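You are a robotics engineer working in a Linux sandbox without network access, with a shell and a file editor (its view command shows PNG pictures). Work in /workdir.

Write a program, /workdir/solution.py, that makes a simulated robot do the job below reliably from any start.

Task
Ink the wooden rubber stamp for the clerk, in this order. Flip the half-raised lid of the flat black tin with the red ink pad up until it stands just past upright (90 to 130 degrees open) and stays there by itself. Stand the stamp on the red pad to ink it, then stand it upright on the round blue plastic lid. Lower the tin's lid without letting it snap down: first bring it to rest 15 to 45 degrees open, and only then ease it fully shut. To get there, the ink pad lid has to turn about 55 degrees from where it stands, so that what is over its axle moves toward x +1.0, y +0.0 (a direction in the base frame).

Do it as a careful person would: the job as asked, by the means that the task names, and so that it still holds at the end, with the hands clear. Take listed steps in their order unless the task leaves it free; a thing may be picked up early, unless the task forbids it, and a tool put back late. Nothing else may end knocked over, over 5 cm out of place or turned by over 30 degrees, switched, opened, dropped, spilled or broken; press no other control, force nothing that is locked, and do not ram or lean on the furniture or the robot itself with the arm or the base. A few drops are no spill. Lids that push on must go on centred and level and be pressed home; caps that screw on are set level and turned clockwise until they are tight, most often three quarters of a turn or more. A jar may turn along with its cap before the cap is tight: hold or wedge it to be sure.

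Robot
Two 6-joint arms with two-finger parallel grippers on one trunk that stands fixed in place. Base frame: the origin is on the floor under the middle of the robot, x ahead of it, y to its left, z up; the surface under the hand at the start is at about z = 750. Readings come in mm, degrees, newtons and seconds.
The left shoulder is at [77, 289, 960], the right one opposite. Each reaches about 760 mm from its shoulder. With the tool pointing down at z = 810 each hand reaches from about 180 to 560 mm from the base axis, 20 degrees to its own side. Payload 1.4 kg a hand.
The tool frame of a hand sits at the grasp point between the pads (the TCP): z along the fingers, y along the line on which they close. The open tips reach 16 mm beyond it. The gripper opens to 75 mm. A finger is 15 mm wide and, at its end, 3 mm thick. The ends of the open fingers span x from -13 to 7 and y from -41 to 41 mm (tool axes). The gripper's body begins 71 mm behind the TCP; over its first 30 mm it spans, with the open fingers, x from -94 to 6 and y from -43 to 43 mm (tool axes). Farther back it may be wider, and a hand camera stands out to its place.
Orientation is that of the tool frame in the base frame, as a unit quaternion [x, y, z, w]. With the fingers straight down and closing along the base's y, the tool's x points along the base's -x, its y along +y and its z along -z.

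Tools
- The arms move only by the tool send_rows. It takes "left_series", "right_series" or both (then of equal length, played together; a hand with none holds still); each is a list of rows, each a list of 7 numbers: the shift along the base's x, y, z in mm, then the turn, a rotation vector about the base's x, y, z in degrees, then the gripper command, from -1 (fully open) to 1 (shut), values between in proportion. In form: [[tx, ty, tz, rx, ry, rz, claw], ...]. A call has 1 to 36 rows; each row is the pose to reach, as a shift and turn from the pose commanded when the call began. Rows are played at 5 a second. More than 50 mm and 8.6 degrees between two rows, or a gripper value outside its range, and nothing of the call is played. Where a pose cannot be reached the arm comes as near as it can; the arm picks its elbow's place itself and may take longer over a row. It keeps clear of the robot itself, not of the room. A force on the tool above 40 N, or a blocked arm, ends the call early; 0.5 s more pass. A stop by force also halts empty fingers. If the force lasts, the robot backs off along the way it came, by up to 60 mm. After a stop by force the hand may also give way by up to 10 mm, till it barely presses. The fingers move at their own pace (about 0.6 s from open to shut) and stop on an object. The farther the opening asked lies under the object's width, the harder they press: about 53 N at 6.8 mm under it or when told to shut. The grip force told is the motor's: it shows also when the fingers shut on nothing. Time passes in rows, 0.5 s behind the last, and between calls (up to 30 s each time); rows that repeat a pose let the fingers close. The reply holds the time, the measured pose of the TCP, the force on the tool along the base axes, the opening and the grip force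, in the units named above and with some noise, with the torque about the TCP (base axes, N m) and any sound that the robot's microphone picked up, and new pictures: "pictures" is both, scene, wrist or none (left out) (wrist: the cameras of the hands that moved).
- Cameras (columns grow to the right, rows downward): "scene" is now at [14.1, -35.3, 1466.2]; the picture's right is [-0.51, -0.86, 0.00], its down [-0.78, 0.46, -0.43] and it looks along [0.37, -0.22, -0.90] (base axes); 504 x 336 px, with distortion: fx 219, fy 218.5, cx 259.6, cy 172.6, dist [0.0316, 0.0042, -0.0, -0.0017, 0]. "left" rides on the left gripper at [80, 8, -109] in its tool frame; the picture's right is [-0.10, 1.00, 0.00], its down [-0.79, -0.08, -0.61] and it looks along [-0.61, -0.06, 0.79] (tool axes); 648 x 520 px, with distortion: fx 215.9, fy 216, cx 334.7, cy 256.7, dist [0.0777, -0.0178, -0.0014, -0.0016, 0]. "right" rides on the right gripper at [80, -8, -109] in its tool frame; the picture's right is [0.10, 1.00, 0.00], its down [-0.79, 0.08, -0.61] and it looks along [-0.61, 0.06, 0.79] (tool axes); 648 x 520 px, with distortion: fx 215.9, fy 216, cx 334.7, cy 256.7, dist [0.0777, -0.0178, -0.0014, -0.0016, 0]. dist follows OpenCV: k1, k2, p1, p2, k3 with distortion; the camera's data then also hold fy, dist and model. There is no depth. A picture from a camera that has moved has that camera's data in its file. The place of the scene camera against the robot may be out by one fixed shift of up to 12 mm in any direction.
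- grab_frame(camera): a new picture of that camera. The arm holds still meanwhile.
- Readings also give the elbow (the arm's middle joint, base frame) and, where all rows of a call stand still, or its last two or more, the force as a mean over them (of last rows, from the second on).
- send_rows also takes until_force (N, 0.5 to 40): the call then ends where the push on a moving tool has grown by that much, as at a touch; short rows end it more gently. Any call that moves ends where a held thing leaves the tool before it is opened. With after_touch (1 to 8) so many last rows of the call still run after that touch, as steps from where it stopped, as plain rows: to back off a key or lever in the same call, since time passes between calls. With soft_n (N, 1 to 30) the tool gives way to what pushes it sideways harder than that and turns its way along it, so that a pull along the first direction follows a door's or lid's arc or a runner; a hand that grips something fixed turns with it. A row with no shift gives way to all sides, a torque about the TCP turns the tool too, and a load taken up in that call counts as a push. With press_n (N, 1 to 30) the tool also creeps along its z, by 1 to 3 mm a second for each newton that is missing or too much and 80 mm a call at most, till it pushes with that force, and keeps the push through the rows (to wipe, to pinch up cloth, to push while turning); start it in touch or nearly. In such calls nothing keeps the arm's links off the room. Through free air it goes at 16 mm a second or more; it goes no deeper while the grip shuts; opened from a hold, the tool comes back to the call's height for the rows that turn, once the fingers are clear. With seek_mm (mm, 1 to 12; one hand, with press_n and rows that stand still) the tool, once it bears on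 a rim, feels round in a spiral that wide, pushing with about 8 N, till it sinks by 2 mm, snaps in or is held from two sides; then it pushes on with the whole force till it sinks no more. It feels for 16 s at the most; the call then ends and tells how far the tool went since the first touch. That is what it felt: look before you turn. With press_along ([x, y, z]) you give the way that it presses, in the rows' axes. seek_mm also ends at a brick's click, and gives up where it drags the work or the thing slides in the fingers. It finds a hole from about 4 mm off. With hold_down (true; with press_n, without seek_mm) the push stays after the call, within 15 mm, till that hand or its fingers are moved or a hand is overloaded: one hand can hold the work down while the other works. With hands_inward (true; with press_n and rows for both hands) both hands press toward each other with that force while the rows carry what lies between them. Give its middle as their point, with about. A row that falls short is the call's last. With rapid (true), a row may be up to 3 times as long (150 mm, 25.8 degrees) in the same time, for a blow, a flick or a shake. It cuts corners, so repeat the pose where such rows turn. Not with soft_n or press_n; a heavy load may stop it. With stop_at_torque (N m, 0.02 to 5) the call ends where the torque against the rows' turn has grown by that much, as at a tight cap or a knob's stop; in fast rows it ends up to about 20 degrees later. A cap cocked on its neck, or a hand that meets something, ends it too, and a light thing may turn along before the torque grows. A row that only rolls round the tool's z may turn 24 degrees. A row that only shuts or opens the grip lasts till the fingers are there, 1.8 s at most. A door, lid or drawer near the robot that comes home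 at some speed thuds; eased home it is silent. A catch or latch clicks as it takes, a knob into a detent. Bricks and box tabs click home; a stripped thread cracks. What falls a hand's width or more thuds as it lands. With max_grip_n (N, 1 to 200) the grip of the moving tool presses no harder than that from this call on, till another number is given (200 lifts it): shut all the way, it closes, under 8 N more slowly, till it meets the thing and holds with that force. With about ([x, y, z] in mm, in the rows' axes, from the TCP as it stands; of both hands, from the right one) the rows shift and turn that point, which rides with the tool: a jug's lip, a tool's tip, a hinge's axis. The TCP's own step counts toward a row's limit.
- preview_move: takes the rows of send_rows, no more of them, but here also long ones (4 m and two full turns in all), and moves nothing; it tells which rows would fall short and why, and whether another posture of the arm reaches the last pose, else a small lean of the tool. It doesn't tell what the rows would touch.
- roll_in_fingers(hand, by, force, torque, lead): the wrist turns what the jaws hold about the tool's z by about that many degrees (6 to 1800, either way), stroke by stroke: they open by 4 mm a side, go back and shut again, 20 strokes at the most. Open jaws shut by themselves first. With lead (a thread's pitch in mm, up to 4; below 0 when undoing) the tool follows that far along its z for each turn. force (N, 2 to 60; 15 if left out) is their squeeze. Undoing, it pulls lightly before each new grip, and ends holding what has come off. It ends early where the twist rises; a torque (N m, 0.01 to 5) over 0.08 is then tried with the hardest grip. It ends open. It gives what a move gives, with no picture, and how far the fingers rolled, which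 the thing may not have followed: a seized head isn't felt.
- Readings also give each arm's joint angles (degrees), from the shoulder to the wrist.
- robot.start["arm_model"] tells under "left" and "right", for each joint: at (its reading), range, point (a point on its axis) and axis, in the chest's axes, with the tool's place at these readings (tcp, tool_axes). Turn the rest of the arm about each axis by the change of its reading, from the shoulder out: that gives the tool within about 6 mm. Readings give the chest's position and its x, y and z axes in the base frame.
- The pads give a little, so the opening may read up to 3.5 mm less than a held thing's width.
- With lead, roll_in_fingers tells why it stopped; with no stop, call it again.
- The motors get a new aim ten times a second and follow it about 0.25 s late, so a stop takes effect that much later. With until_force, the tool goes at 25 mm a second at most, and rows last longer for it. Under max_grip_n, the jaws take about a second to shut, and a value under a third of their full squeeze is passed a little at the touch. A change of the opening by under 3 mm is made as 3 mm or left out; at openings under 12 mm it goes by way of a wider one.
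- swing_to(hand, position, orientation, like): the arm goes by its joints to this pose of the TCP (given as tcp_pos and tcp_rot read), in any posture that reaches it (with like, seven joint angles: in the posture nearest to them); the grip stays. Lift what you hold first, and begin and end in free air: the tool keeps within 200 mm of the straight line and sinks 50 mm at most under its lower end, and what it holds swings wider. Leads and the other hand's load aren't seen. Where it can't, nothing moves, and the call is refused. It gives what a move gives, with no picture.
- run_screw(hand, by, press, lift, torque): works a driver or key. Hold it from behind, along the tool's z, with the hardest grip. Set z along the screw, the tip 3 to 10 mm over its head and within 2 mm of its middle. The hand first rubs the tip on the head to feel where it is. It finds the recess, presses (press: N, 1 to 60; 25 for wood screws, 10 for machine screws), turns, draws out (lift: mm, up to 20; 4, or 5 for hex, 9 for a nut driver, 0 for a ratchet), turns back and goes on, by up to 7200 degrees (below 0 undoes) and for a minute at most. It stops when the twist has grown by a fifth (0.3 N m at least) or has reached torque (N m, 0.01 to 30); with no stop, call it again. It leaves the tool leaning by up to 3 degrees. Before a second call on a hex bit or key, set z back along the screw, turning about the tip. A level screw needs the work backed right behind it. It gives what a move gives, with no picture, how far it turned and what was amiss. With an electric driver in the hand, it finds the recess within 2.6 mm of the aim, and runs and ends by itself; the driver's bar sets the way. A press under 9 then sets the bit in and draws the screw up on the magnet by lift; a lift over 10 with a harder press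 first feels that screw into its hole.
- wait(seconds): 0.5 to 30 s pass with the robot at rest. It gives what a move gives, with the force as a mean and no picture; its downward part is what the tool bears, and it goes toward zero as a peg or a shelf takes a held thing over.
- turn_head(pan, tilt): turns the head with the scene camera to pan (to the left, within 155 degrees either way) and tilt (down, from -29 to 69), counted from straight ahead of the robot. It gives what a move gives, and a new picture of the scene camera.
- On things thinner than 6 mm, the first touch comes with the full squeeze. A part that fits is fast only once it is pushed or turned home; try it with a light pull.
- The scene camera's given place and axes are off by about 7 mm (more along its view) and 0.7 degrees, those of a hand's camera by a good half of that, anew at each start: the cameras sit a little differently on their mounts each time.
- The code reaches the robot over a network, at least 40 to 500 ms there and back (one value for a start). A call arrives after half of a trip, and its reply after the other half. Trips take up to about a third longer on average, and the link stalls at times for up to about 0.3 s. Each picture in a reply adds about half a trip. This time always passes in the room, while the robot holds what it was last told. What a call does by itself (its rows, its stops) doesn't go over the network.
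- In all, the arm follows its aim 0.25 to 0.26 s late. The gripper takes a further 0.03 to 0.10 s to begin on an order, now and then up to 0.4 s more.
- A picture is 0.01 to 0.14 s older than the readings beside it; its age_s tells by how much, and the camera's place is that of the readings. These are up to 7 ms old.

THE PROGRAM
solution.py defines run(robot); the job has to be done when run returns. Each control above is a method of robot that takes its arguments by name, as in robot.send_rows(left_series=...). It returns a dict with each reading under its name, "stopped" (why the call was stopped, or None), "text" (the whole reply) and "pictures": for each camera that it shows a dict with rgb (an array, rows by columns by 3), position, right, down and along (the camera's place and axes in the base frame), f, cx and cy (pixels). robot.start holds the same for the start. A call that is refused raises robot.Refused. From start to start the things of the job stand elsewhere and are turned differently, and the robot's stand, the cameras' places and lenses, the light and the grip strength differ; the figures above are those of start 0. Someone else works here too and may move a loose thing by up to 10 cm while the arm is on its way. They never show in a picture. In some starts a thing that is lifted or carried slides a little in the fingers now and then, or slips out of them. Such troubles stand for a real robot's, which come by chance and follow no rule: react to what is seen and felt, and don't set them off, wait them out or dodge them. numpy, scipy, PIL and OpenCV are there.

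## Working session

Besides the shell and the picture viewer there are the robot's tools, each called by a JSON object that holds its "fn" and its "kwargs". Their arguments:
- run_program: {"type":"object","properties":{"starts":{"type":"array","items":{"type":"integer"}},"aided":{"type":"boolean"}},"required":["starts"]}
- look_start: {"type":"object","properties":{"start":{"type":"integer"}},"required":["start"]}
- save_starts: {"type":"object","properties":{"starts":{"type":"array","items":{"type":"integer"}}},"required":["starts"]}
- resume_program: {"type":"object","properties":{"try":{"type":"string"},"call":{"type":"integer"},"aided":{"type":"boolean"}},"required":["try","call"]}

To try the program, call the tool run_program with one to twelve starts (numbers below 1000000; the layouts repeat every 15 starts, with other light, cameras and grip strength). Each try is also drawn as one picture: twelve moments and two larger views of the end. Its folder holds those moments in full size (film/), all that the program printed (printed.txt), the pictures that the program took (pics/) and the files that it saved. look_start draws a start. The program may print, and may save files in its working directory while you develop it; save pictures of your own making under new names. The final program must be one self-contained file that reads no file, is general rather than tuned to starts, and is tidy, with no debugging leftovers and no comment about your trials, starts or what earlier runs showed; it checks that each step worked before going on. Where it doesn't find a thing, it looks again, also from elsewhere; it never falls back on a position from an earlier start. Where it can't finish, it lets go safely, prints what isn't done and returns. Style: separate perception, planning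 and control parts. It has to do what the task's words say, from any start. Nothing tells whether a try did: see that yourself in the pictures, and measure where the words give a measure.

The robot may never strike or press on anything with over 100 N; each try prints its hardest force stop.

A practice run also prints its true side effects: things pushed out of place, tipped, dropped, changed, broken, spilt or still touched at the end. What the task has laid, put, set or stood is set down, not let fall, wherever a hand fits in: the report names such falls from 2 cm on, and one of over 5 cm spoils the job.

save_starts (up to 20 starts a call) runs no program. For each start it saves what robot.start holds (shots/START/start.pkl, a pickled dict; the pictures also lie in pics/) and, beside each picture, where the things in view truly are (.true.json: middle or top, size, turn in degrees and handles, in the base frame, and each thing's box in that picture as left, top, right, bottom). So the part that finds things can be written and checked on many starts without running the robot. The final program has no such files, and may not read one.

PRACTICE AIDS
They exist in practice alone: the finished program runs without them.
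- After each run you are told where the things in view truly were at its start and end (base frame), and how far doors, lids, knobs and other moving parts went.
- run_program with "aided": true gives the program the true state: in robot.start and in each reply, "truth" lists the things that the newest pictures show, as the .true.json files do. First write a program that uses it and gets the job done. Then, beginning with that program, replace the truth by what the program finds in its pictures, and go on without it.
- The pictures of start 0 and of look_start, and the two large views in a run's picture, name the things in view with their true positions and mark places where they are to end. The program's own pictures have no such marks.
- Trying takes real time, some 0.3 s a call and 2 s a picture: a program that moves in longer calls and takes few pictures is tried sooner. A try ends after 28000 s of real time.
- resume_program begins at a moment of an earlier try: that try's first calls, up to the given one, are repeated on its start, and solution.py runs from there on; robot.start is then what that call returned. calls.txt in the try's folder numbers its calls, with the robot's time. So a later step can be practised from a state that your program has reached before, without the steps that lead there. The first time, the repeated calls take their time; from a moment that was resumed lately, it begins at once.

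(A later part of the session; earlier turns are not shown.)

```bash
cd /workdir && cat src/a_head.py src/b_perception.py
```

```text
"""Ink a rubber stamp: open the tin, stand the stamp on the pad, then on the blue lid, shut the tin.

Units are mm and degrees, poses are 4 x 4 matrices. The parts:
  geometry    poses, the arms' kinematics, the shapes of the things and of the hand
  perception  fits the shapes' outlines to the hand cameras' pictures; one Gaussian estimate
              holds the things' poses and the errors of the arms' readings
  planning    picks hands, grasps, pushes and paths that are in reach and clear
  control     moves an arm to where its hand truly has to be
  job         the steps of the task, each checked before the next
"""
import copy
from collections import namedtuple

import cv2
import numpy as np
from scipy.spatial import ConvexHull
from scipy.spatial.transform import Rotation

HANDS = ('left', 'right')
THINGS = ('tin', 'blue', 'stamp')


class Trouble(Exception):
    """A step could not be done the way it was tried."""


# ======================================================================================
# Geometry
# ======================================================================================

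X_AXIS, Y_AXIS, UP = np.eye(3)
inv = np.linalg.inv


def length(v):
    return np.linalg.norm(v, axis=-1)


def unit(v):
    return v / (length(v)[..., None] + 1e-12)


def dot(a, b):
    return (a * b).sum(-1)


def wrap(angle, period=360.0):
    return (angle + period / 2) % period - period / 2


def turn(vector):
    """Rotation matrices of rotation vectors."""
    v = np.radians(np.asarray(vector, float))
    if v.ndim == 1:
        return cv2.Rodrigues(v)[0]
    return Rotation.from_rotvec(v.reshape(-1, 3)).as_matrix().reshape(v.shape + (3,))


def turn_about(axis, angle):
    return turn(axis * np.asarray(angle, float)[..., None])


def turn_vector(matrix):
    return np.degrees(Rotation.from_matrix(matrix.reshape(-1, 3, 3)).as_rotvec()).reshape(matrix.shape[:-1])


def angle_about(axis, a, b):
    """The turn about the axis that takes a's side to b's."""
    return np.degrees(np.arctan2(dot(axis, np.cross(a, b)), dot(a, b) - dot(a, axis) * dot(b, axis)))


def heading(v):
    return np.degrees(np.arctan2(v[..., 1], v[..., 0]))


def apply(matrix, v):
    return (matrix @ v[..., None])[..., 0]


def pose(place=(0, 0, 0), axes=np.eye(3)):
    place = np.asarray(place, float)
    out = np.zeros(np.broadcast_shapes(place.shape[:-1], axes.shape[:-2]) + (4, 4))
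    out[..., :3, :3], out[..., :3, 3], out[..., 3, 3] = axes, place, 1
    return out


def place_of(frame):
    return frame[..., :3, 3]


def axes_of(frame):
    return frame[..., :3, :3]


def put(frame, points):
    """Points given in a frame, in the frame's parent."""
    return np.asarray(points, float) @ np.swapaxes(axes_of(frame), -1, -2) + frame[..., None, :3, 3]


def shifted(frame, by):
    return pose(place_of(frame) + by, axes_of(frame))


def nudged(frame, by):
    """The frame shifted by the first three numbers and turned on the spot by the last three."""
    return pose(place_of(frame) + by[..., :3], turn(by[..., 3:]) @ axes_of(frame))


def difference(to, start):
    """The nudge that takes one frame to the other."""
    to, start = np.broadcast_arrays(to, start)
    spin = turn_vector(axes_of(to) @ np.swapaxes(axes_of(start), -1, -2))
    return np.concatenate([place_of(to) - place_of(start), spin], -1)


def line(start, end, steps=8):
    shares = np.linspace(0, 1, steps + 1)[:, None]
    return nudged(start[..., None, :, :], shares * difference(end, start)[..., None, :])


def grid(*values):
    return [v.ravel() for v in np.meshgrid(*[np.asarray(v, float) for v in values], indexing='ij')]


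def tool_axes(bearing, lean):
    """Fingers down and closing level, then leant forward and swung round to a bearing."""
    return turn_about(UP, bearing) @ turn_about(-Y_AXIS, lean) @ np.diag([-1.0, 1.0, -1.0])


class Kinematics:
    """An arm with an upright first axis, three parallel axes and two that cross in the wrist."""

    def __init__(self, start, hand):
        model = start['arm_model'][hand]
        joints = [i for i, axis in enumerate(model['axis']) if any(axis)]
        chest = pose(start['chest position'], np.array(start['chest axes']).T)
        self.home = np.array(model['at'])[joints]
        self.limits = np.array(model['range'])[joints]
        self.points = put(chest, np.array(model['point'])[joints])
        self.axes = unit(np.array(model['axis'])[joints] @ axes_of(chest).T)
        self.tool = chest @ pose(model['tcp'], turn(turn_vector(np.array(model['tool_axes']).T)))
        self.wrist = self.points[5] + self.axes[5] * dot(self.points[4] - self.points[5], self.axes[5])
        self.home_jacobian = self.jacobian(self.home)

    def forward(self, angles):
        """The tool's pose, and a point and the direction of each joint's axis."""
        moved, points, axes = pose(np.zeros(angles.shape[:-1] + (3,))), [], []
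        for i, (point, axis) in enumerate(zip(self.points, self.axes)):
            points.append(apply(axes_of(moved), point) + place_of(moved))
            axes.append(apply(axes_of(moved), axis))
            spin = turn_about(axis, angles[..., i] - self.home[i])
            moved = moved @ pose(point - apply(spin, point), spin)
        return moved @ self.tool, np.stack(points, -2), np.stack(axes, -2)

    def inverse(self, tool):
        """Joint angles, elbow up. Out of reach, the elbow comes out straight."""
        base, shoulder, elbow, cuff = self.points[:4]
        upright, across, _, _, tilt, roll = self.axes
        spin = axes_of(tool) @ axes_of(self.tool).T
        wrist = place_of(tool) + apply(spin, self.wrist - place_of(self.tool))
        first = angle_about(upright, self.wrist - base, wrist - base)
        back = turn_about(upright, -first)
        wrist, spin = apply(back, wrist - base) + base, back @ spin
        pointing = apply(spin, roll)
        pitch = angle_about(across, np.cross(across, roll), np.cross(across, pointing))
        span = wrist + apply(turn_about(across, pitch), cuff - self.wrist) - shoulder
        upper, fore = elbow - shoulder, cuff - elbow
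        cosine = (dot(span, span) - dot(upper, upper) - dot(fore, fore)) / (2 * length(upper) * length(fore))
        bend = angle_about(across, upper, fore)
        third = np.sign(bend) * np.degrees(np.arccos(np.clip(cosine, -1, 1))) - bend
        second = angle_about(across, upper + apply(turn_about(across, third), fore), span)
        spin = turn_about(across, -pitch) @ spin
        fifth = angle_about(tilt, roll, apply(spin, roll))
        sixth = angle_about(roll, tilt, apply(turn_about(tilt, -fifth) @ spin, tilt))
        return wrap(self.home + np.stack([first, second, third, pitch - second - third, fifth, sixth], -1))

    def rolled(self, tool, angles):
        """The tool's poses after these turns of the last joint."""
        wrist = pose(put(inv(self.tool), [self.wrist])[0])
        return tool @ wrist @ pose(axes=turn_about(self.axes[5] @ axes_of(self.tool), angles)) @ inv(wrist)

    def room(self, angles):
        """Degrees left to the nearest joint limit; a nearly straight elbow counts as a limit."""
        left = np.minimum(angles - self.limits[:, 0], self.limits[:, 1] - angles)
        return np.minimum(left.min(-1), (angles[..., 2] - 14) / 2)

    def jacobian(self, angles):
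        tool, points, axes = self.forward(angles)
        shifts = np.radians(np.cross(axes, place_of(tool)[..., None, :] - points))
        return np.swapaxes(np.concatenate([shifts, axes], -1), -1, -2)

    def error_basis(self, tool):
        """How the tool is nudged by offsets of the six joints and by a misplaced base."""
        joints = self.jacobian(self.inverse(tool))
        joints[..., :3, :] -= self.home_jacobian[:3]
        base = np.zeros(joints.shape) + np.eye(6)
        lever = place_of(tool) - place_of(self.tool)
        base[..., :3, 3:] = np.radians(np.cross(lever[..., None, :], np.eye(3)))
        return np.concatenate([joints, base], -1)


class Solid:
    """A convex part of a thing, of one material."""

    def __init__(self, corners, material):
        self.corners, self.material = np.asarray(corners, float), material
        self.middle = self.corners.mean(0)
        self.radius = length(self.corners - self.middle).max()
        hull = ConvexHull(self.corners)
        self.planes = hull.equations
        self.edges = np.array([(*np.delete(hull.simplices[face], k), face, other)
                               for face in range(len(self.planes))
                               for k, other in enumerate(hull.neighbors[face])
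                               if face < other and dot(self.planes[face, :3], self.planes[other, :3]) < 0.99999])

    def rim(self, eye):
        """Both ends of each edge on the outline seen from the eye."""
        facing = self.planes[:, :3] @ eye + self.planes[:, 3] > 0
        edges = self.edges[facing[self.edges[:, 2]] != facing[self.edges[:, 3]]]
        return self.corners[edges[:, 0]], self.corners[edges[:, 1]]

    def depth(self, eye, rays):
        """How far each unit ray from the eye goes before it meets the solid."""
        out = np.full(len(rays), np.inf)
        towards = self.middle - eye
        near = dot(towards, towards) - (rays @ towards) ** 2 < self.radius ** 2
        if near.any():
            slope = rays[near] @ self.planes[:, :3].T + 1e-12
            far = -(self.planes[:, :3] @ eye + self.planes[:, 3]) / slope
            enter, leave = np.where(slope < 0, far, 0).max(1), np.where(slope > 0, far, np.inf).min(1)
            out[near] = np.where(enter < leave, enter, np.inf)
        return out


def block(material, xs, ys, zs):
    return Solid(np.stack(grid(xs, ys, zs), -1), material)


def lathe(material, profile, sides=20):
    ring = apply(turn_about(UP, np.arange(sides) * 360 / sides), X_AXIS)
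    return Solid(np.vstack([radius * ring + height * UP for radius, height in profile]), material)


# The tin's frame lies under its middle, x towards the hinge. The lid's frame is on the hinge.
HINGE = np.array([37.0, 0.0, 12.0])
LID_LENGTH, LID_INSIDE, LID_OUTSIDE = 73.0, 0.4, 8.6
LID_TOUCH = 10.1
PAD_HEIGHT, BLUE_HEIGHT, BLUE_RADIUS = 14.5, 10.6, 55.8
# The stamp's frame is in the middle of its knob, x along the block, z up the handle.
KNOB_HEIGHT, KNOB_RADIUS = 63.0, 15.0
SOLE = np.stack(grid((-30, 30), (-11.5, 11.5), [-KNOB_HEIGHT]), -1)
FULL_OPENING = 75.0
TABLE_HEIGHT = 750.0
# Cuts through a finger from its tip on: x, z and thickness at the front, then at the back.
FINGER_CUTS = [((7.0, 14.3, 2.4), (-4.2, 16.0, 2.0)), ((8.5, -13.2, 5.9), (-17.4, 1.0, 4.0)),
               ((8.9, -50.4, 20.9), (-43.1, -40.3, 18.0)), ((9.0, -68.0, 27.0), (-66.0, -68.0, 27.0))]


def finger_cut(index, side):
    return [(x, side * y, z) for x, z, thick in FINGER_CUTS[index] for y in (0, thick)]


def finger(side):
    return [Solid(finger_cut(i, side) + finger_cut(i + 1, side), material)
            for i, material in enumerate(('finger', 'finger', 'hand'))]


SHAPES = {
    'tin': [block('tin', (-35.4, 35.4), (-54.2, 54.2), (0, 12)), block('pad', (-31, 31), (-49.7, 49.7), (12, 14.8)),
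            block('pin', (35.4, 38.5), (-42, 42), (10.5, 13.5))],
    'lid': [block('tin', (-LID_LENGTH, -0.6), (-54.7, 54.7), (LID_INSIDE, LID_OUTSIDE))],
    'blue': [lathe('blue', [(BLUE_RADIUS, 0), (BLUE_RADIUS, BLUE_HEIGHT)], 48)],
    'stamp': [block('rubber', (-30, 30), (-11.5, 11.5), (-63, -60.2)),
              block('wood', (-31.7, 31.7), (-12.6, 12.6), (-60.2, -43.9)),
              block('label', (-28, 28), (-12.9, -12.5), (-59.1, -46.5)),
              lathe('wood', [(8.5, -43.9), (6, -30.6)]), lathe('wood', [(6, -30.6), (8.1, -15.4)]),
              lathe('wood', [(8.1, -15.4), (14.1, -4.8), (15.2, 3.7), (10.0, 13.0)])],
    'finger+': finger(1),
    'finger-': finger(-1),
    'palm': [block('hand', (-94, 10), (-68, 68), (-100, -60))],
}
BODIES = {'fingers': ('finger+', 'finger-'), 'tin': ('tin', 'lid'), 'blue': ('blue',), 'stamp': ('stamp',)}


def lid_pose(tin, angle):
    return tin @ pose(HINGE, turn_about(Y_AXIS, angle))


# ======================================================================================
# Perception
# ======================================================================================

# Which colour cue drops across the outline of a material, by what lies beside it.
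EDGE_CUES = {('tin', None): 'dark', ('finger', None): 'dark',
             ('pad', None): 'red', ('pad', 'tin'): 'red', ('blue', None): 'blue',
             ('wood', None): 'yellow', ('wood', 'tin'): 'yellow', ('wood', 'pad'): 'yellow',
             ('wood', 'blue'): 'yellow', ('wood', 'rubber'): 'yellow', ('label', 'wood'): 'pale'}

Outline = namedtuple('Outline', 'body points pixels normals cues slack')
Fit = namedtuple('Fit', 'belief share count surprise')


def sample(image, pixels):
    pixels = pixels.astype(np.float32)
    return cv2.remap(image, pixels[..., 0], pixels[..., 1], cv2.INTER_LINEAR, borderMode=cv2.BORDER_REPLICATE)


class Picture:
    """A hand camera's picture with its lens and its colour cues."""

    def __init__(self, data, hand, opening):
        self.hand, self.opening = hand, opening
        axes = np.array([data['right'], data['down'], data['along']]).T
        self.read_camera = pose(data['position'], turn(turn_vector(axes)))
        self.focal = np.array([data['f'], data.get('fy', data['f'])])
        self.centre = np.array([data['cx'], data['cy']])
        self.distortion = np.array(data.get('dist', np.zeros(5)), float)
        rgb = np.asarray(data['rgb'], np.float32)
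        self.size = np.array(rgb.shape[1::-1])
        self.colour = cv2.GaussianBlur(rgb, (0, 0), 0.7)
        red, green, blue = cv2.split(np.log(cv2.GaussianBlur(rgb, (0, 0), 1.0) + 10))
        yellow = 3.0 * (green - blue) - 1.5 * (red - green)
        self.cues = {'dark': 0.7 * (blue - red) - 0.15 * (red + green + blue), 'red': 1.2 * (red - green),
                     'blue': 0.7 * (blue - red), 'yellow': yellow, 'pale': blue - red}
        self.soft_cues = {name: cv2.GaussianBlur(cue, (0, 0), 1.3) for name, cue in self.cues.items()}

    def project(self, points):
        x, y = (points[:, :2] / np.maximum(points[:, 2:], 1e-3)).T
        k1, k2, p1, p2, k3 = self.distortion
        r2 = np.minimum(x * x + y * y, 4.0)
        gain = 1 + r2 * (k1 + r2 * (k2 + r2 * k3))
        return np.stack([x * gain + 2 * p1 * x * y + p2 * (r2 + 2 * x * x),
                         y * gain + 2 * p2 * x * y + p1 * (r2 + 2 * y * y)], -1) * self.focal + self.centre

    def rays(self, pixels):
        flat = ((pixels - self.centre) / self.focal).reshape(-1, 1, 2)
        flat = cv2.undistortPoints(flat, np.eye(3), self.distortion).reshape(-1, 2)
        return unit(np.c_[flat, np.ones(len(flat))])

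    def blobs(self, name):
        """Compact patches that stand out in a cue, as (contrast, pixels), clearest first."""
        cue, found = self.soft_cues[name], []
        for level in np.arange(np.percentile(cue, 40), cue.max(), 0.08):
< truncated lines 344-443 >
... [0.7] * 3
            spreads[hand, 'play'] = self.PLAY
            spreads[hand, 'mount'] = [3, 3, 6, 0.3, 0.3, 0.3]
        ends = np.cumsum([len(spread) for spread in spreads.values()])
        self.slots = {name: np.arange(end - len(spreads[name]), end) for name, end in zip(spreads, ends)}
        self.values = np.zeros(ends[-1])
        self.values[self.slots['table']] = table
        self.covariance = np.diag(np.concatenate(list(spreads.values())) ** 2.0)
        self.known = set()
        self.stamp_guess, self.holder, self.picked_at = pose(), None, ()

    def __getitem__(self, name):
        return self.values[self.slots[name]]

    def copy(self):
        other = copy.copy(self)
        other.values, other.covariance, other.known = self.values.copy(), self.covariance.copy(), set(self.known)
        return other

    def spread(self, name):
        return np.sqrt(np.diag(self.covariance)[self.slots[name]])

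    def fade(self, name, keep, fresh):
        """Scales a part of the estimate and adds fresh doubt to it."""
        slot = self.slots[name]
        self.values[slot] *= keep
        self.covariance[slot] *= keep
        self.covariance[:, slot] *= keep
        self.covariance[slot, slot] += np.square(fresh)

    def reset(self, name, values, spread):
        self.fade(name, 0.0, spread)
        self.values[self.slots[name]] = values
        self.known.add(name)

    def set_stamp(self, frame, spread, holder=None):
        """The frame is in the holding tool's axes, or else in the base frame."""
        self.stamp_guess, self.holder = frame if holder else shifted(frame, -self.table * UP), holder
        self.reset('stamp', 0.0, spread)

    def stand_stamp(self, place, yaw, spread):
        """The stamp should stand upright here, on whatever is under it."""
        self.set_stamp(pose((*place[:2], self.support(place) + KNOB_HEIGHT), turn(yaw * UP)), spread)

    def take_hold(self, hand, tool):
        """The fingers have shut on the knob and centred it between them."""
        self.picked_at += (place_of(self.stamp),)
        held = inv(tool) @ self.stamp
        self.set_stamp(shifted(held, -place_of(held)[1] * Y_AXIS), (1.5, 0.5, 1.5, 1.5, 2, 2), hand)

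    def let_go(self, tool, spread):
        stamp = tool @ self.stamp
        self.stand_stamp(put(stamp, SOLE).mean(0), heading(axes_of(stamp)[:, 0]), spread)

    def expect_lid(self, angle, spread):
        """After a push the lid should stand near this angle, and the tin may have slid."""
        self.values[self.slots['tin'][3]] = angle
        self.fade('tin', 1.0, [3, 2, 2, spread])

    def support(self, place):
        """The height of what a thing would stand on at this place."""
        place = np.r_[place[:2], self.table]
        if 'tin' in self.known and (abs(put(inv(self.tin), [place])[0, :2]) < (36, 55)).all():
            return self.table + PAD_HEIGHT
        if 'blue' in self.known and length(place - place_of(self.blue)) < BLUE_RADIUS:
            return self.table + BLUE_HEIGHT
        return self.table

    @property
    def table(self):
        return self['table'][0]

    @property
    def lid_angle(self):
        return self['tin'][3]

    @property
    def tin(self):
        x, y, yaw, _ = self['tin']
        return pose((x, y, self.table), turn(yaw * UP))

    @property
    def blue(self):
        return pose((*self['blue'], self.table))

    @property
    def stamp(self):
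        """In the holding tool's axes while it is held."""
        frame = nudged(self.stamp_guess, self['stamp'])
        return frame if self.holder else shifted(frame, self.table * UP)

    def error(self, hand, basis):
        return basis @ self[hand, 'arm'] + self[hand, 'play']


class Eyes:
    """Keeps the belief up to date with pictures of the hand cameras."""

    MATCH, FEWEST, MOST_SURPRISE = 0.62, 25, 30.0

    def __init__(self, start, kinematics, read_tools, table):
        self.kinematics = kinematics
        self.belief = Belief(table)
        self.mounts = {hand: inv(read_tools[hand]) @ Picture(start['pictures'][hand], hand, 0).read_camera
                       for hand in HANDS}
        self.posture = {hand: kinematics[hand].home for hand in HANDS}

    def true_tool(self, hand, read):
        return nudged(read, self.belief.error(hand, self.kinematics[hand].error_basis(read)))

    def read_tool(self, hand, true):
        """What the arm has to read for its tool to be truly at this pose."""
        read = true
        for _ in range(2):
            read = nudged(true, -self.belief.error(hand, self.kinematics[hand].error_basis(read)))
        return read

    def see(self, picture, wanted=()):
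        """Takes in a picture and tells which things it confirms. Wanted things are searched for
        all over it when they aren't where they were believed to be."""
        hand = picture.hand
        self.picture, self.read = picture, picture.read_camera @ inv(self.mounts[hand])
        self.basis = self.kinematics[hand].error_basis(self.read)
        posture = self.kinematics[hand].inverse(self.read)
        keep = 0.97 * np.exp(-length(posture - self.posture[hand]) / 40)
        self.posture[hand] = posture
        self.belief.fade((hand, 'play'), keep, Belief.PLAY * np.sqrt(1 - keep ** 2))
        if self.belief.spread((hand, 'mount'))[2] > 0.8:
            self._take(self._fit(self.belief, 'fingers', 12))
        seen = set()
        for thing in THINGS:
            if thing in self.belief.known and self._take(self._track(thing)):
                seen.add(thing)
        for thing in THINGS:
            if thing in wanted and thing not in seen and self._take(self._search(thing)):
                seen.add(thing)
        return seen

    def _good(self, fit):
        return fit and fit.share >= self.MATCH and fit.count >= self.FEWEST and fit.surprise <= self.MOST_SURPRISE

    def _take(self, fit):
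        if self._good(fit):
            self.belief = fit.belief
        return self._good(fit)

    def _camera(self, belief):
        """The camera's pose in the tool's frame, and the tool's in the base frame."""
        hand = self.picture.hand
        return self.mounts[hand] @ nudged(pose(), belief[hand, 'mount']), nudged(self.read, belief.error(hand, self.basis))

    def _frames(self, belief):
        """The poses of all known bodies in camera axes."""
        mount, tool = self._camera(belief)
        from_tool, half = inv(mount), self.picture.opening / 2 * Y_AXIS
        from_base = from_tool @ inv(tool)
        frames = {'palm': from_tool, 'finger+': from_tool @ pose(half), 'finger-': from_tool @ pose(-half)}
        if 'tin' in belief.known:
            frames['tin'] = from_base @ belief.tin
            frames['lid'] = lid_pose(frames['tin'], belief.lid_angle)
        if 'blue' in belief.known:
            frames['blue'] = from_base @ belief.blue
        if 'stamp' in belief.known and belief.holder in (None, self.picture.hand):
            frames['stamp'] = (from_tool if belief.holder else from_base) @ belief.stamp
        return frames

    def _outline(self, belief, thing):
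        frames = self._frames(belief)
        if BODIES[thing][0] not in frames:
            return None
        outline = self.picture.trace(frames, BODIES[thing])
        return outline if len(outline.pixels) >= 12 else None

    def _slopes(self, belief, thing, outline):
        """How far each outline point moves along its normal with each number of the estimate."""
        hand = self.picture.hand
        names = [(hand, 'mount')]
        if thing != 'fingers':
            names += [thing, 'table', (hand, 'arm'), (hand, 'play')]
        trial, slopes = belief.copy(), np.zeros((len(outline.pixels), len(belief.values)))
        for index in np.concatenate([belief.slots[name] for name in names]):
            trial.values[index] += 0.01
            frames = self._frames(trial)
            frames = np.array([frames[body] for body in BODIES[thing]])[outline.body]
            pixels = self.picture.project(apply(axes_of(frames), outline.points) + place_of(frames))
            slopes[:, index] = dot(pixels - outline.pixels, outline.normals) / 0.01
            trial.values[index] = belief.values[index]
        return slopes

    def _fit(self, prior, thing, reach, start=None):
        """Moves the estimate until the thing's outline lies on the picture's edges."""
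        belief = (start or prior).copy()
        outline = self._outline(belief, thing)
        if outline is None:
            return None
        shift, _ = self.picture.best_shift(outline, reach)
        stiffness = inv(prior.covariance)
        for band in (6, 5, 4, 3, 2, 2):
            offsets, clear = self.picture.edges(outline, shift, band)
            slopes, step = self._slopes(belief, thing, outline), np.zeros(len(belief.values))
            misses, scale = offsets - outline.normals @ shift, band / 3 * outline.slack
            for _ in range(3):
                weights = clear / (1 + (misses / scale) ** 2) / (2.2 * scale) ** 2
                total = stiffness + slopes.T @ (weights[:, None] * slopes)
                step = np.linalg.solve(total, slopes.T @ (weights * offsets) + stiffness @ (prior.values - belief.values))
                misses = offsets - slopes @ step
            belief.values += step
            outline, shift = self._outline(belief, thing), np.zeros(2)
            if outline is None:
                return None
        covariance = inv(total)
        belief.covariance = (covariance + covariance.T) / 2
        offsets, clear = self.picture.edges(outline, shift, 3)
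        matched, change = clear & (np.abs(offsets) < 1.6 * outline.slack), belief.values - prior.values
        return Fit(belief, matched.mean(), matched.sum(), change @ stiffness @ change)

    def _ranked(self, beliefs, thing, reach):
        """The beliefs that show the thing, those first whose outline suits the picture best."""
        outlines = [(belief, self._outline(belief, thing)) for belief in beliefs]
        scored = [(self.picture.best_shift(outline, reach)[1], belief) for belief, outline in outlines if outline]
        return [belief for _, belief in sorted(scored, key=lambda pair: -pair[0])]

    def _track(self, thing):
        """Looks for a thing about where it is believed to be."""
        prior = self.belief.copy()
        # The lid's glossy rim can mislead a single view, so each picture judges its angle anew.
        prior.fade(thing, 1.0, (0.1, 0.1, 0.1, 4.0) if thing == 'tin' else 0.1)
        outline = self._outline(prior, thing)
        if outline is None:
            return None
        slopes = self._slopes(prior, thing, outline)
        doubt = np.sqrt(np.percentile(dot(slopes @ prior.covariance, slopes), 75))
        reach = int(np.clip(3 * doubt + 4, 6, 44))
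        starts = [prior]
        if thing == 'tin':
            angles = prior.lid_angle + np.linspace(-2.5, 2.5, 11) * prior.spread('tin')[3]
            starts = [self._varied(prior, 'tin', (0, 0, 0, angle - prior.lid_angle))
                      for angle in np.unique(np.clip(angles, 0, 180))]
        elif thing == 'stamp':
            starts.append(self._reversed_stamp(prior))
        best = self._ranked(starts, thing, reach)[0]
        return self._fit(best if thing == 'stamp' else prior, thing, reach, best)

    @staticmethod
    def _varied(belief, name, by):
        other = belief.copy()
        other.values[other.slots[name]] += by
        return other

    @staticmethod
    def _reversed_stamp(belief):
        """The same belief with the stamp's label on its other side."""
        other = belief.copy()
        other.stamp_guess = belief.stamp_guess @ pose(axes=turn(180 * UP))
        return other

    def _search(self, thing):
        """Looks for a thing all over the picture."""
        guesses = {'tin': self._tin_guesses, 'blue': self._blue_guesses, 'stamp': self._stamp_guesses}[thing]()
        fits = [self._fit(guess, thing, 16) for guess in self._ranked(guesses, thing, 16)[:4]]
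        fits = [fit for fit in fits if self._good(fit) and fit.share > 0.7 and fit.count > 45]
        return max(fits, key=lambda fit: fit.count * (fit.share - 0.55), default=None)

    def _patches(self, cue, height, smallest, largest, most):
        """Blobs of a cue as points on a level over the table, if their area there is plausible."""
        mount, tool = self._camera(self.belief)
        camera, patches = tool @ mount, []
        for _, pixels in self.picture.blobs(cue):
            rays = self.picture.rays(pixels) @ axes_of(camera).T
            if rays[:, 2].max() > -0.1:
                continue
            far = (self.belief.table + height - place_of(camera)[2]) / rays[:, 2]
            points = (place_of(camera) + far[:, None] * rays)[:, :2]
            area = np.sum(far ** 2 * (rays @ axes_of(camera)[:, 2]) ** 3) / self.picture.focal.prod()
            middle = points.mean(0)
            if (smallest < area < largest and middle[0] > 150 and length(middle) < 850
                    and all(length(middle - other.mean(0)) > 18 for other in patches)):
                patches.append(points)
        return patches[:most]

    def _tin_guesses(self):
        known, guesses = 'tin' in self.belief.known, []
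        places = [(*self.belief['tin'][:2] + (dx, dy), self.belief['tin'][2])
                  for dx, dy in zip(*grid(*[range(-90, 91, 30)] * 2))] if known and self.belief.lid_angle < 40 else []
        for points in self._patches('red', PAD_HEIGHT, 300, 8000, 3):
            middle, (a, b), angle = cv2.minAreaRect(points.astype(np.float32))
            places += [(*middle, wrap(angle + (90 if a > b else 0), 180)), (*middle, 0.0)]
        for place in places:
            for angle in [self.belief.lid_angle] if known else [40, 55, 70]:
                guesses.append(self.belief.copy())
                guesses[-1].reset('tin', (*place, angle), (40, 40, 15, 12))
        return guesses

    def _blue_guesses(self):
        guesses = []
        for points in self._patches('blue', BLUE_HEIGHT, 800, 13000, 3):
            middle, radius = cv2.minEnclosingCircle(points.astype(np.float32))
            for place in (middle, points.mean(0)):
                guesses.append(self.belief.copy())
                guesses[-1].reset('blue', place, 40)
        return guesses

    def _stamp_guesses(self):
        guesses = []
        if self.belief.holder:
            for swing in range(-45, 46, 15):
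                guesses.append(self.belief.copy())
                guesses[-1].set_stamp(nudged(self.belief.stamp, np.r_[0, 0, 0, swing * Y_AXIS]),
                                      (5, 1, 5, 6, 10, 10), self.belief.holder)
            return guesses
        for points in self._patches('yellow', 35, 350, 3500, 5):
            for yaw in range(0, 360, 30):
                guesses.append(self.belief.copy())
                guesses[-1].stand_stamp(points.mean(0), yaw, (40, 40, 1.0, 0.3, 0.3, 25))
        return guesses
```

```bash
cd /workdir && sed -n 50,165p src/b_perception.py
```

```text
        return unit(np.c_[flat, np.ones(len(flat))])

    def blobs(self, name):
        """Compact patches that stand out in a cue, as (contrast, pixels), clearest first."""
        cue, found = self.soft_cues[name], []
        for level in np.arange(np.percentile(cue, 40), cue.max(), 0.08):
            count, labels, boxes, _ = cv2.connectedComponentsWithStats((cue > level).astype(np.uint8))
            for label in range(1, count):
                left, top, width, height, area = boxes[label]
                if area < 60 or area > cue.size / 4 or area < 0.2 * width * height:
                    continue
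                window = np.s_[max(top - 7, 0):top + height + 7, max(left - 7, 0):left + width + 7]
                patch = (labels[window] == label).astype(np.uint8)
                ring = cv2.dilate(patch, np.ones((13, 13))) > cv2.dilate(patch, np.ones((5, 5)))
                contrast = np.median(cue[window][patch > 0]) - np.percentile(cue[window][ring], 75)
                if contrast > 0.12:
                    corner = (window[1].start, window[0].start)
                    found.append((contrast, np.argwhere(patch)[:, ::-1] + np.array(corner, float)))
        return sorted(found, key=lambda blob: -blob[0])

    def trace(self, frames, bodies, gap=2.5):
        """Points along the visible outlines of some bodies; frames has all bodies in camera axes."""
        eyes = {body: place_of(inv(frame)) for body, frame in frames.items()}
        parts = [(body, solid) for body in frames for solid in SHAPES[body]]
        owner, own, points, outward = [], [], [], []
        for index, (body, solid) in enumerate(parts):
            if body not in bodies:
                continue
            starts, ends = solid.rim(eyes[body])
            a, b = put(frames[body], starts), put(frames[body], ends)
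            counts = np.minimum(length(self.project(a) - self.project(b)), 400) / gap
            counts = np.where((a[:, 2] > 15) & (b[:, 2] > 15), counts, 0)
            passed = np.r_[0, np.cumsum(counts)]
            marks = np.arange(0.5, passed[-1])
            edge = np.searchsorted(passed, marks) - 1
            local = starts[edge] + ((marks - passed[edge]) / counts[edge])[:, None] * (ends - starts)[edge]
            seen = put(frames[body], local)
            side = unit(np.cross((b - a)[edge], seen))
            side *= np.sign(dot(seen - put(frames[body], [solid.middle]), side))[:, None]
            owner.append(np.full(len(local), index))
            own.append(local)
            points.append(seen)
            outward.append(side)
        owner, own, points, outward = map(np.concatenate, (owner, own, points, outward))
        along = np.cross(outward, unit(points))
        outward *= length(points)[:, None] / self.focal[0]
        rays = unit(np.concatenate([points + pixels * outward for pixels in (-0.4, 2.2, -2.5)]))
        depths = np.array([solid.depth(eyes[body], rays @ axes_of(frames[body])) for body, solid in parts])
        on, beside, within = np.where(np.isfinite(depths.min(0)), depths.argmin(0), -1).reshape(3, -1)
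        material = [solid.material for _, solid in parts] + [None]
        cues = np.array(['' if material[i] == 'label' and material[o] != 'label'
                         else EDGE_CUES.get((material[o], material[b]), '')
                         for o, b, i in zip(owner, beside, within)], dtype='U8')
        pixels = self.project(points)
        normals = unit(self.project(points + along) - pixels)[:, ::-1] * (1, -1)
        normals *= np.sign(dot(self.project(points + outward) - pixels, normals))[:, None]
        keep = (on == owner) & (cues != '') & ((pixels > 6) & (pixels < self.size - 7)).all(1)
        body = np.array([bodies.index(parts[i][0]) for i in owner[keep]], int)
        # Close up, the shapes' own inexactness spans more pixels.
        slack = np.maximum(1.0, 0.5 * self.focal[0] / length(points[keep]))
        return Outline(body, own[keep], pixels[keep], normals[keep], cues[keep], slack)

    def best_shift(self, outline, reach):
        """The shift of the whole outline that suits the cues best, and how well it does."""
        steps = np.arange(-(reach // 2), reach // 2 + 1) * 2.0
        shifts = np.stack(grid(steps, steps), -1)
        score = np.zeros(len(shifts))
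        for name in set(outline.cues):
            chosen = outline.cues == name
            at, out = outline.pixels[chosen, None] + shifts, 2.5 * outline.normals[chosen, None]
            drop = sample(self.soft_cues[name], at - out) - sample(self.soft_cues[name], at + out)
            score += (np.clip(drop, -0.15, 0.35) - 0.1).sum(0)
        return shifts[score.argmax()], score.max()

    def edges(self, outline, shift, reach):
        """Per outline point: how far out along its normal the edge lies, and whether it is clear."""
        steps = np.arange(-reach - 3, reach + 3.1, 0.5)
        across = outline.normals[:, None, ::-1] * (1, -1)
        probes = outline.pixels[:, None] + shift + steps[:, None] * outline.normals[:, None]
        profile = np.zeros(probes.shape[:2])
        for name in set(outline.cues):
            chosen = outline.cues == name
            profile[chosen] = np.mean([sample(self.cues[name], (probes + k * across)[chosen]) for k in (-1, 0, 1)], 0)
        drop, steps, rows = profile[:, :-6] - profile[:, 6:], steps[3:-3], np.arange(len(probes))
        merit = np.minimum(drop, 0.25 + 0.3 * drop) * (1 - 0.4 * (steps / (reach + 1.5)) ** 2)
        rough = merit[:, 3:-3].argmax(1) + 3
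        # The cue tells which edge is meant; the full colour, which is sharper, tells where it lies.
        colour = np.mean([sample(self.colour, probes + k * across) for k in (-1, 0, 1)], 0)
        change = colour[rows, rough] - colour[rows, rough + 6]
        slope = dot(colour[:, :-2] - colour[:, 2:], change[:, None])[:, 2:-2]
        peak = np.where(np.abs(np.arange(len(steps)) - rough[:, None]) <= 2, slope, -np.inf).argmax(1)
        before, top, after = (slope[rows, peak + k] for k in (-1, 0, 1))
        fine = np.clip(0.5 * (before - after) / np.minimum(before - 2 * top + after, -1e-6), -1, 1)
        return steps[peak] + 0.5 * fine + outline.normals @ shift, drop[rows, rough] > 0.12


class Belief:
    """The estimate of the things' poses and of the errors of the arms and their cameras."""

    PLAY = np.array([1.0, 1.0, 1.0, 0.25, 0.25, 0.25])
    STANDING = np.array([1.0, 1.0, 0.4, 0.2, 0.2, 1.0])

    def __init__(self, table):
        spreads = {'table': [10], 'tin': [1] * 4, 'blue': [1] * 2, 'stamp': [1] * 6}
        for hand in HANDS:
            spreads[hand, 'arm'] = [2.2] * 6 + [6] * 3 + [0.7] * 3
            spreads[hand, 'play'] = self.PLAY
            spreads[hand, 'mount'] = [3, 3, 6, 0.3, 0.3, 0.3]
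        ends = np.cumsum([len(spread) for spread in spreads.values()])
        self.slots = {name: np.arange(end - len(spreads[name]), end) for name, end in zip(spreads, ends)}
        self.values = np.zeros(ends[-1])
        self.values[self.slots['table']] = table
        self.covariance = np.diag(np.concatenate(list(spreads.values())) ** 2.0)
        self.known = set()
        self.stamp_guess, self.holder, self.picked_at = pose(), None, ()
```

```bash
cd /workdir && cat src/c_planning.py
```

```text
# ======================================================================================
# Planning
# ======================================================================================

Push = namedtuple('Push', 'hand axes opening end raising')
Grasp = namedtuple('Grasp', 'hand axes opening')
Site = namedtuple('Site', 'name point yaw penalty')
Delivery = namedtuple('Delivery', 'site path opening cost')

CAMERA = np.array([80.0, 0.0, -109.0])
GRIP_POINT = np.array([-3.0, 0.0, 0.0])


def finger_points(opening, steps=(10, 6, 2)):
    """Points along the fingers' edges, in the tool's frame."""
    points = []
    for side in (1, -1):
        for index, count in enumerate(steps):
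            near, far = np.array(finger_cut(index, side)), np.array(finger_cut(index + 1, side))
            points += [near + k / count * (far - near) + side * opening / 2 * Y_AXIS for k in range(count)]
    return np.concatenate(points)


def hand_balls(opening, held=None):
    """The hand and the stamp that it holds as balls: x, y, z, radius in the tool's frame."""
    points = finger_points(opening, (4, 3, 2))
    if held is not None:
        points = np.r_[points, put(held, np.stack(grid((-32, -16, 0, 16, 32), (-13, 13), (-63, -44)), -1))]
    body = [(x, y, -88, 22) for x in (-76, -44, -12) for y in (-42, 0, 42)]
    body += [(-44, 0, -130, 36), (-44, 0, -175, 38), (-44, 0, -225, 48), (-44, 0, -275, 48)]
    body += [(40, 0, -115, 24), (*CAMERA, 34)]
    return np.r_[np.c_[points, np.zeros(len(points))], body]


def box_gap(points, frame, low, high):
    local = (points - place_of(frame)) @ axes_of(frame)
    beyond = np.maximum(np.subtract(low, local), local - high)
    return length(np.maximum(beyond, 0)) + np.minimum(beyond.max(-1), 0)


def drum_gap(points, frame, radius, low, high):
    local = (points - place_of(frame)) @ axes_of(frame)
    beyond = np.stack([length(local[..., :2]) - radius, np.maximum(low - local[..., 2], local[..., 2] - high)], -1)
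    return length(np.maximum(beyond, 0)) + np.minimum(beyond.max(-1), 0)


def gaps(belief, points, skip=()):
    """How far points are from the table and from what is on it.

    Away from the things of the job the desk is taken to be cluttered."""
    found, area = {'table': points[..., 2] - belief.table}, list(belief.picked_at)
    if 'tin' in belief.known:
        found['tin'] = box_gap(points, belief.tin, (-37, -55, 0), (38, 55, PAD_HEIGHT))
        found['lid'] = box_gap(points, lid_pose(belief.tin, belief.lid_angle),
                               (-LID_LENGTH, -55, LID_INSIDE), (0, 55, LID_OUTSIDE))
        area += list(put(belief.tin, [(-150, 0, 0), (80, 0, 0)]))
    if 'blue' in belief.known:
        found['blue'] = drum_gap(points, belief.blue, BLUE_RADIUS, 0, BLUE_HEIGHT)
        area.append(place_of(belief.blue))
    if 'stamp' in belief.known and not belief.holder:
        found['block'] = box_gap(points, belief.stamp, (-32, -13, -KNOB_HEIGHT), (32, 13, -43))
        found['handle'] = drum_gap(points, belief.stamp, KNOB_RADIUS, -43, KNOB_RADIUS)
        area.append(place_of(belief.stamp))
    found['clutter'] = found['table'] - 95
    if area:
        outwards = apply(turn_about(UP, np.arange(0, 360, 30)), X_AXIS).T
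        bounds = (np.r_[area, np.array(area) - 150 * X_AXIS] @ outwards).max(0)
        found['clutter'] = np.maximum(found['clutter'], 115 - (points @ outwards - bounds).max(-1))
    return np.min([gap for name, gap in found.items() if name not in skip], 0)


class Planner:
    """Chooses poses and paths of a hand's tool, as it truly has to stand."""

    LEAST_ROOM, LEAST_GAP = 3.0, 3.5
    MOST_TWIST = 35.0
    CARRY_HEIGHT = 17.0
    OPENINGS = (56, 0), (43, 4)

    def __init__(self, eyes):
        self.eyes, self.kinematics = eyes, eyes.kinematics

    @property
    def belief(self):
        return self.eyes.belief

    def room(self, hand, tools):
        return self.kinematics[hand].room(self.kinematics[hand].inverse(self.eyes.read_tool(hand, tools)))

    def gap(self, tools, balls, skip=()):
        return (gaps(self.belief, put(tools, balls[:, :3]), skip) - balls[:, 3]).min(-1)

    def cost(self, hand, paths, balls, skip=()):
        """Per path: grows towards joint limits and obstacles, and is endless at them."""
        room = self.room(hand, paths).min(-1)
        gap = np.zeros(room.shape)
        reached = room > self.LEAST_ROOM
        if reached.any():
            gap[reached] = self.gap(paths[reached], balls, skip).min(-1)
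        fine = reached & (gap > self.LEAST_GAP)
        return np.where(fine, 60 / np.clip(room, 1, 25) + 120 / np.clip(gap, 1, 30), np.inf)

    def bearing(self, hand, point):
        return heading(point - self.kinematics[hand].points[0])

    def distance(self, hand, point):
        return length(point - self.kinematics[hand].points[0])

    # Free moves and views

    def rest(self, hand):
        """Drawn in beside the work, high over the table."""
        base = self.kinematics[hand].points[0]
        return pose((base[0] + 190, base[1] + 20 * np.sign(base[1]), self.belief.table + 250),
                    tool_axes(-25 * np.sign(base[1]), 0))

    def above(self, hand, tool):
        """Straight up from a pose to over the things, as far as the arm reaches."""
        tools = shifted(tool, np.linspace(0, max(self.belief.table + 135 - place_of(tool)[2], 0), 10)[:, None] * UP)
        reached = self.room(hand, tools) > 1
        return tools[np.flatnonzero(reached)[-1]] if reached.any() else tool

    def route(self, hand, start, end, opening):
        """A path by the joints, over the lowest arch that keeps clear."""
        arm, balls, ends = self.kinematics[hand], hand_balls(opening), np.array([start, end])
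        limits = np.c_[arm.limits[:, 0] + 2, arm.limits[:, 1] - 2]
        limits[2, 0] = 20
        best = None
        for lift in (0, 30, 60, 100, 150):
            tops = shifted(ends, np.maximum(place_of(ends)[:, 2].min() + lift - place_of(ends)[:, 2], lift / 2)[:, None] * UP)
            stops = np.clip(arm.inverse(self.eyes.read_tool(hand, np.array([start, *tops, end]))), *limits.T)
            angles = np.concatenate([np.linspace(a, b, count) for a, b, count in zip(stops, stops[1:], (5, 24, 5))])
            path = self.eyes.true_tool(hand, arm.forward(angles)[0])
            path[0], path[-1] = start, end
            gap = self.gap(path, balls)
            wanted = np.min([gap[i] + 0.25 * length(place_of(path) - place_of(path[i])) for i in (0, -1)], 0)
            lack = (np.minimum(wanted, 35) - gap).max()
            if best is None or lack < best[0]:
                best = lack, path
            if lack < 2:
                break
        return best[1]

    def view(self, point, hands, used=()):
        """A hand and a pose that show a point from above, away from the poses used before."""
        swing, lean, far = grid(range(-45, 46, 15), range(0, 46, 15), (200, 240, 290, 350))
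        sight, options = apply(turn_about(Y_AXIS, -18), UP), []
        for hand in hands:
            axes = tool_axes(self.bearing(hand, point) + swing, lean)
            tools = pose(point - apply(axes, CAMERA + far[:, None] * sight), axes)
            cost = self.cost(hand, tools[:, None], hand_balls(FULL_OPENING)) + far / 40 + abs(lean - 10) / 15 + abs(swing) / 30
            cost += self.distance(hand, point) / 100
            cost[(place_of(tools)[:, 2] < self.belief.table + 130) | (place_of(tools)[:, 0] < 190)] = np.inf
            for other in used:
                cost += 20 * (length(put(tools, [CAMERA]) - put(other, [CAMERA]))[:, 0] < 90)
            options.append((cost.min(), hand, tools[cost.argmin()]))
        cost, hand, tool = min(options, key=lambda option: option[0])
        return (hand, tool) if np.isfinite(cost) else None

    def lookouts(self, near=None):
        """Points spread over the table within reach, the nearest to a place first."""
        points = np.stack(grid((330, 480, 620), range(-300, 301, 150), [self.belief.table]), -1)
        return points[np.argsort(length(points - (points.mean(0) if near is None else near)))]

    # The lid

    @staticmethod
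    def touching(push, angles):
        """Poses in the tin's frame at which the fingers hold the lid at these angles.

        Their tips stay a little short of its edge: inside it to raise it, outside to lower it."""
        lids = lid_pose(pose(), angles)
        own = np.swapaxes(axes_of(lids), -1, -2) @ push.axes[..., None, :, :]
        if push.raising:
            tip, short = (-4.2, 0, 16), 18
        else:
            across = np.clip(own[..., 2:, 2], 0, 1)
            tip, short = (5, 0, 14.5), np.minimum(15, 24 * np.sqrt(1 - across ** 2))
            short = short + push.opening * (0.06 + abs(own[..., :1, 1]) / 2)
        tools = pose((short - LID_LENGTH) * X_AXIS - apply(own, np.array(tip)), own)
        x, _, z = np.moveaxis(put(tools, finger_points(push.opening, (24, 16))), -1, 0)
        if push.raising:
            face = np.where(x > 3 - LID_LENGTH, LID_OUTSIDE - 1.5, LID_INSIDE)
            shift = (face - z).min(-1, where=x > -LID_LENGTH, initial=99)
        else:
            shift = (LID_TOUCH - z).max(-1, where=x > -LID_LENGTH, initial=-99)
        return lids @ shifted(tools, shift[..., None] * UP)

    def stroke(self, push, steps=16):
        """The path of a push: over the lid, beside it, along its arc, beside it again, over it."""
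        start, sides = self.belief.lid_angle, []
        arc = self.touching(push, np.linspace(start, push.end, steps))
        for angle, tool in ((start, arc[..., 0, :, :]), (push.end, arc[..., -1, :, :])):
            if push.raising:
                beside, over = shifted(tool, -22 * X_AXIS), (-15, 0, 45)
            else:
                beside, over = shifted(tool, 15 * apply(turn_about(Y_AXIS, angle), UP) + 8 * UP), (0, 0, 35)
            sides.append(np.stack([beside, shifted(beside, over)], -3))
        return self.belief.tin @ np.concatenate([sides[0][..., ::-1, :, :], arc, sides[1]], -3)

    def push(self, end):
        """The hand, its axes in the tin's frame and its opening for turning the lid to an angle."""
        start = self.belief.lid_angle
        if end == 0:
            leans, liked, opening = range(10, 56, 5), 30, FULL_OPENING
        elif end < start:
            leans, liked, opening = np.arange(0, min(61, 168 - start), 5), 12, 0
        elif start > 30:
            leans, liked, opening = range(35, 71, 5), 45, 0
        else:
            raise Trouble('the lid is too low to get under')
        bearing, lean = grid(range(-50, 51, 10), leans)
        pushes = Push(None, tool_axes(bearing, lean), opening, end, 0 < end > start)
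        paths = self.stroke(pushes, 5)
        costs = {hand: self.cost(hand, paths, hand_balls(opening), ('lid', 'tin')) + abs(lean - liked) / 3
                 + (bearing / 18) ** 2 + self.distance(hand, place_of(self.belief.tin)) / 100 for hand in HANDS}
        hand = min(HANDS, key=lambda hand: costs[hand].min())
        if not np.isfinite(costs[hand].min()):
            raise Trouble('no hand gets at the lid')
        return pushes._replace(hand=hand, axes=pushes.axes[costs[hand].argmin()])

    def easing(self, hand, tool):
        """The turn of the last joint that takes the outer finger's tip just past the shut lid's top."""
        rolls = np.arange(-28, 28.1, 0.5)
        side = -np.copysign(1, dot(axes_of(tool)[:, 1], axes_of(self.belief.tin)[:, 0]))
        tips = put(self.kinematics[hand].rolled(tool, rolls), [(7, side * (FULL_OPENING / 2 + 1), 14.5)])
        return rolls[abs(tips[:, 0, 2] - (self.belief.table + HINGE[2] + LID_TOUCH - 2.0)).argmin()]

    # The stamp

    def site(self, name):
        """Where the stamp is to stand on the tin's pad or on the blue lid, and its heading there."""
        if name == 'tin':
            return Site(name, place_of(self.belief.tin) + PAD_HEIGHT * UP, self.belief['tin'][2] + 90, 0.0)
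        return Site(name, place_of(self.belief.blue) + BLUE_HEIGHT * UP, None, 0.0)

    def halts(self, goal):
        """Free spots on the table between the things, for changing the grasp on the way to a goal."""
        corners = np.array([place_of(self.belief.tin), place_of(self.belief.blue)])
        points = corners.mean(0) + np.stack(grid(*[range(-80, 81, 40)] * 2, [0]), -1)
        points = points[gaps(self.belief, points + 10 * UP, ('table', 'block', 'handle')) > 45]
        return [Site('table', point, goal.yaw, 40 + length(point - goal.point) / 20) for point in points]

    def twist_cost(self, site, yaw):
        """For a stamp that isn't lengthwise on the pad; far off, it has to be stood anew."""
        twist = 0 * yaw if site.yaw is None else abs(wrap(yaw - site.yaw, 180))
        return (twist / 9) ** 2 * (twist < self.MOST_TWIST - 5) + (25 + twist / 3) * (twist >= self.MOST_TWIST - 5)

    @staticmethod
    def approach(tools):
        """Straight paths down onto these poses of a grasp."""
        return line(shifted(tools, 70 * unit(UP - axes_of(tools)[..., 2])), tools, 3)

    def grasp(self, goal):
        """A grasp of the standing stamp's knob with which it can be stood on the goal, or nearer to it."""
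        for sites in ([goal], self.halts(goal)):
            rated = []
            for cost, grasp in sorted(self._grasps(sites), key=lambda option: option[0])[:12]:
                tool = self.gripping(grasp)
                held = inv(tool) @ self.belief.stamp
                delivery = self._delivery(grasp.hand, self.hovering(tool, held), held, sites)
                if delivery:
                    rated.append((cost + delivery.cost, grasp))
                if len(rated) == 3:
                    break
            if rated:
                return min(rated, key=lambda option: option[0])[1]
        raise Trouble('no hand gets at the stamp')

    def _grasps(self, sites):
        """For each hand and lean, the grasp that suits both ends of the move best, with its cost."""
        bearings, leans = np.arange(-110, 111, 10.0), np.arange(0, 66, 5.0)
        axes = tool_axes(*np.meshgrid(bearings, leans, indexing='ij'))
        turns = (bearings - bearings[:, None])[..., None]
        yaws = heading(axes_of(self.belief.stamp)[:, 0]) + turns

        def costs(hand, knob, opening, skip):
            tools = pose(knob - apply(axes, GRIP_POINT), axes)
            paths = np.concatenate([self.approach(tools), shifted(tools, 32 * UP)[..., None, :, :]], -3)
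            aside = abs(wrap(bearings - self.bearing(hand, knob)))[:, None]
            return self.cost(hand, paths, hand_balls(opening), skip) + abs(leans - 20) / 15 + aside / 30

        for hand in HANDS:
            best = [(np.inf, None)] * len(leans)
            for opening, penalty in self.OPENINGS:
                picks = costs(hand, place_of(self.belief.stamp), opening, ['handle']) + penalty
                for site in sites if np.isfinite(picks.min()) else []:
                    places = costs(hand, site.point + KNOB_HEIGHT * UP, opening, ['handle', 'block']) + site.penalty
                    total = (picks[:, None] + places + self.twist_cost(site, yaws) + abs(turns) / 60).min(1)
                    for lean, first in enumerate(total.argmin(0)):
                        if total[first, lean] < best[lean][0]:
                            best[lean] = total[first, lean], Grasp(hand, axes[first, lean], opening)
            yield from (option for option in best if option[1])

    def gripping(self, grasp):
        return pose(place_of(self.belief.stamp) - grasp.axes @ GRIP_POINT, grasp.axes)

    @staticmethod
    def standing(site, axes, held):
        """Poses of the holding tool with the stamp upright on a site, tilted the least from these axes."""
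        up = apply(axes, axes_of(held)[:, 2])
        axes = turn(unit(np.cross(up, UP)) * np.degrees(np.arccos(np.clip(up[..., 2:], -1, 1)))) @ axes
        return pose(site.point + KNOB_HEIGHT * UP - apply(axes, place_of(held)), axes)

    def hovering(self, tool, held):
        """The holding tool at the height for carrying the stamp."""
        lowest = put(tool @ held, SOLE)[:, 2].min()
        return shifted(tool, (self.belief.table + PAD_HEIGHT + self.CARRY_HEIGHT - lowest) * UP)

    def delivery(self, hand, tool, held, goal):
        """How to bring the held stamp over the goal, or else over a halt; None if there is no way."""
        return self._delivery(hand, tool, held, [goal]) or self._delivery(hand, tool, held, self.halts(goal))

    def _delivery(self, hand, tool, held, sites):
        turns, options = np.arange(-150, 151, 5.0), []
        for site in sites:
            tools = self.standing(site, turn_about(UP, turns) @ axes_of(tool), held)
            paths = np.concatenate([self.approach(tools), shifted(tools, 22 * UP)[:, None]], 1)
            aside = abs(wrap(heading(axes_of(tools)[..., 1]) - 90 - self.bearing(hand, site.point)))
            base = site.penalty + self.twist_cost(site, heading(axes_of(tools @ held)[..., 0])) + abs(turns) / 60 + aside / 30
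            for opening, penalty in self.OPENINGS:
                cost = base + penalty + self.cost(hand, paths, hand_balls(opening), ('block', 'handle'))
                options.append((cost.min(), site, opening, tools[cost.argmin()]))
        for cost, site, opening, end in sorted(options, key=lambda option: option[0])[:4]:
            carried = np.isfinite(cost) and self._carry(hand, tool, self.hovering(end, held), held)
            if carried:
                return Delivery(site, carried[0], opening, carried[1])
        return None

    def _carry(self, hand, start, end, held):
        """A short way for the held stamp, round the lid rather than over it."""
        ring = apply(turn_about(UP, np.arange(0, 360, 45)), X_AXIS)
        away, before = np.r_[[0 * UP], 40 * ring, 80 * ring], np.r_[[0 * UP], 105 * ring]
        away, before = np.repeat(away, len(before), 0), np.tile(before, (len(away), 1))
        balls, none = hand_balls(2 * KNOB_RADIUS, held), 0 * away
        for lift in (none, none + 85 * UP):
            stops = [shifted(start, by) for by in (none, lift, lift + away)]
            stops += [shifted(end, by) for by in (lift + before, lift, none)]
            paths = np.concatenate([line(a, b, steps) for a, b, steps in zip(stops, stops[1:], (1, 4, 14, 5, 1))], 1)
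            places = place_of(paths)
            cost = self.cost(hand, paths, balls, ('block', 'handle')) + length(np.diff(places, axis=1)).sum(1) / 30
            if np.isfinite(cost.min()):
                midway = (length(places - place_of(start)) > 30) & (length(places - place_of(end)) > 30)
                beside = self.gap(paths, balls, ('table', 'tin', 'blue', 'block', 'handle'))
                cost += 250 / beside.clip(1).min(1, where=midway, initial=35) + lift.max() / 8
                return paths[cost.argmin()], cost.min()
        return None
```

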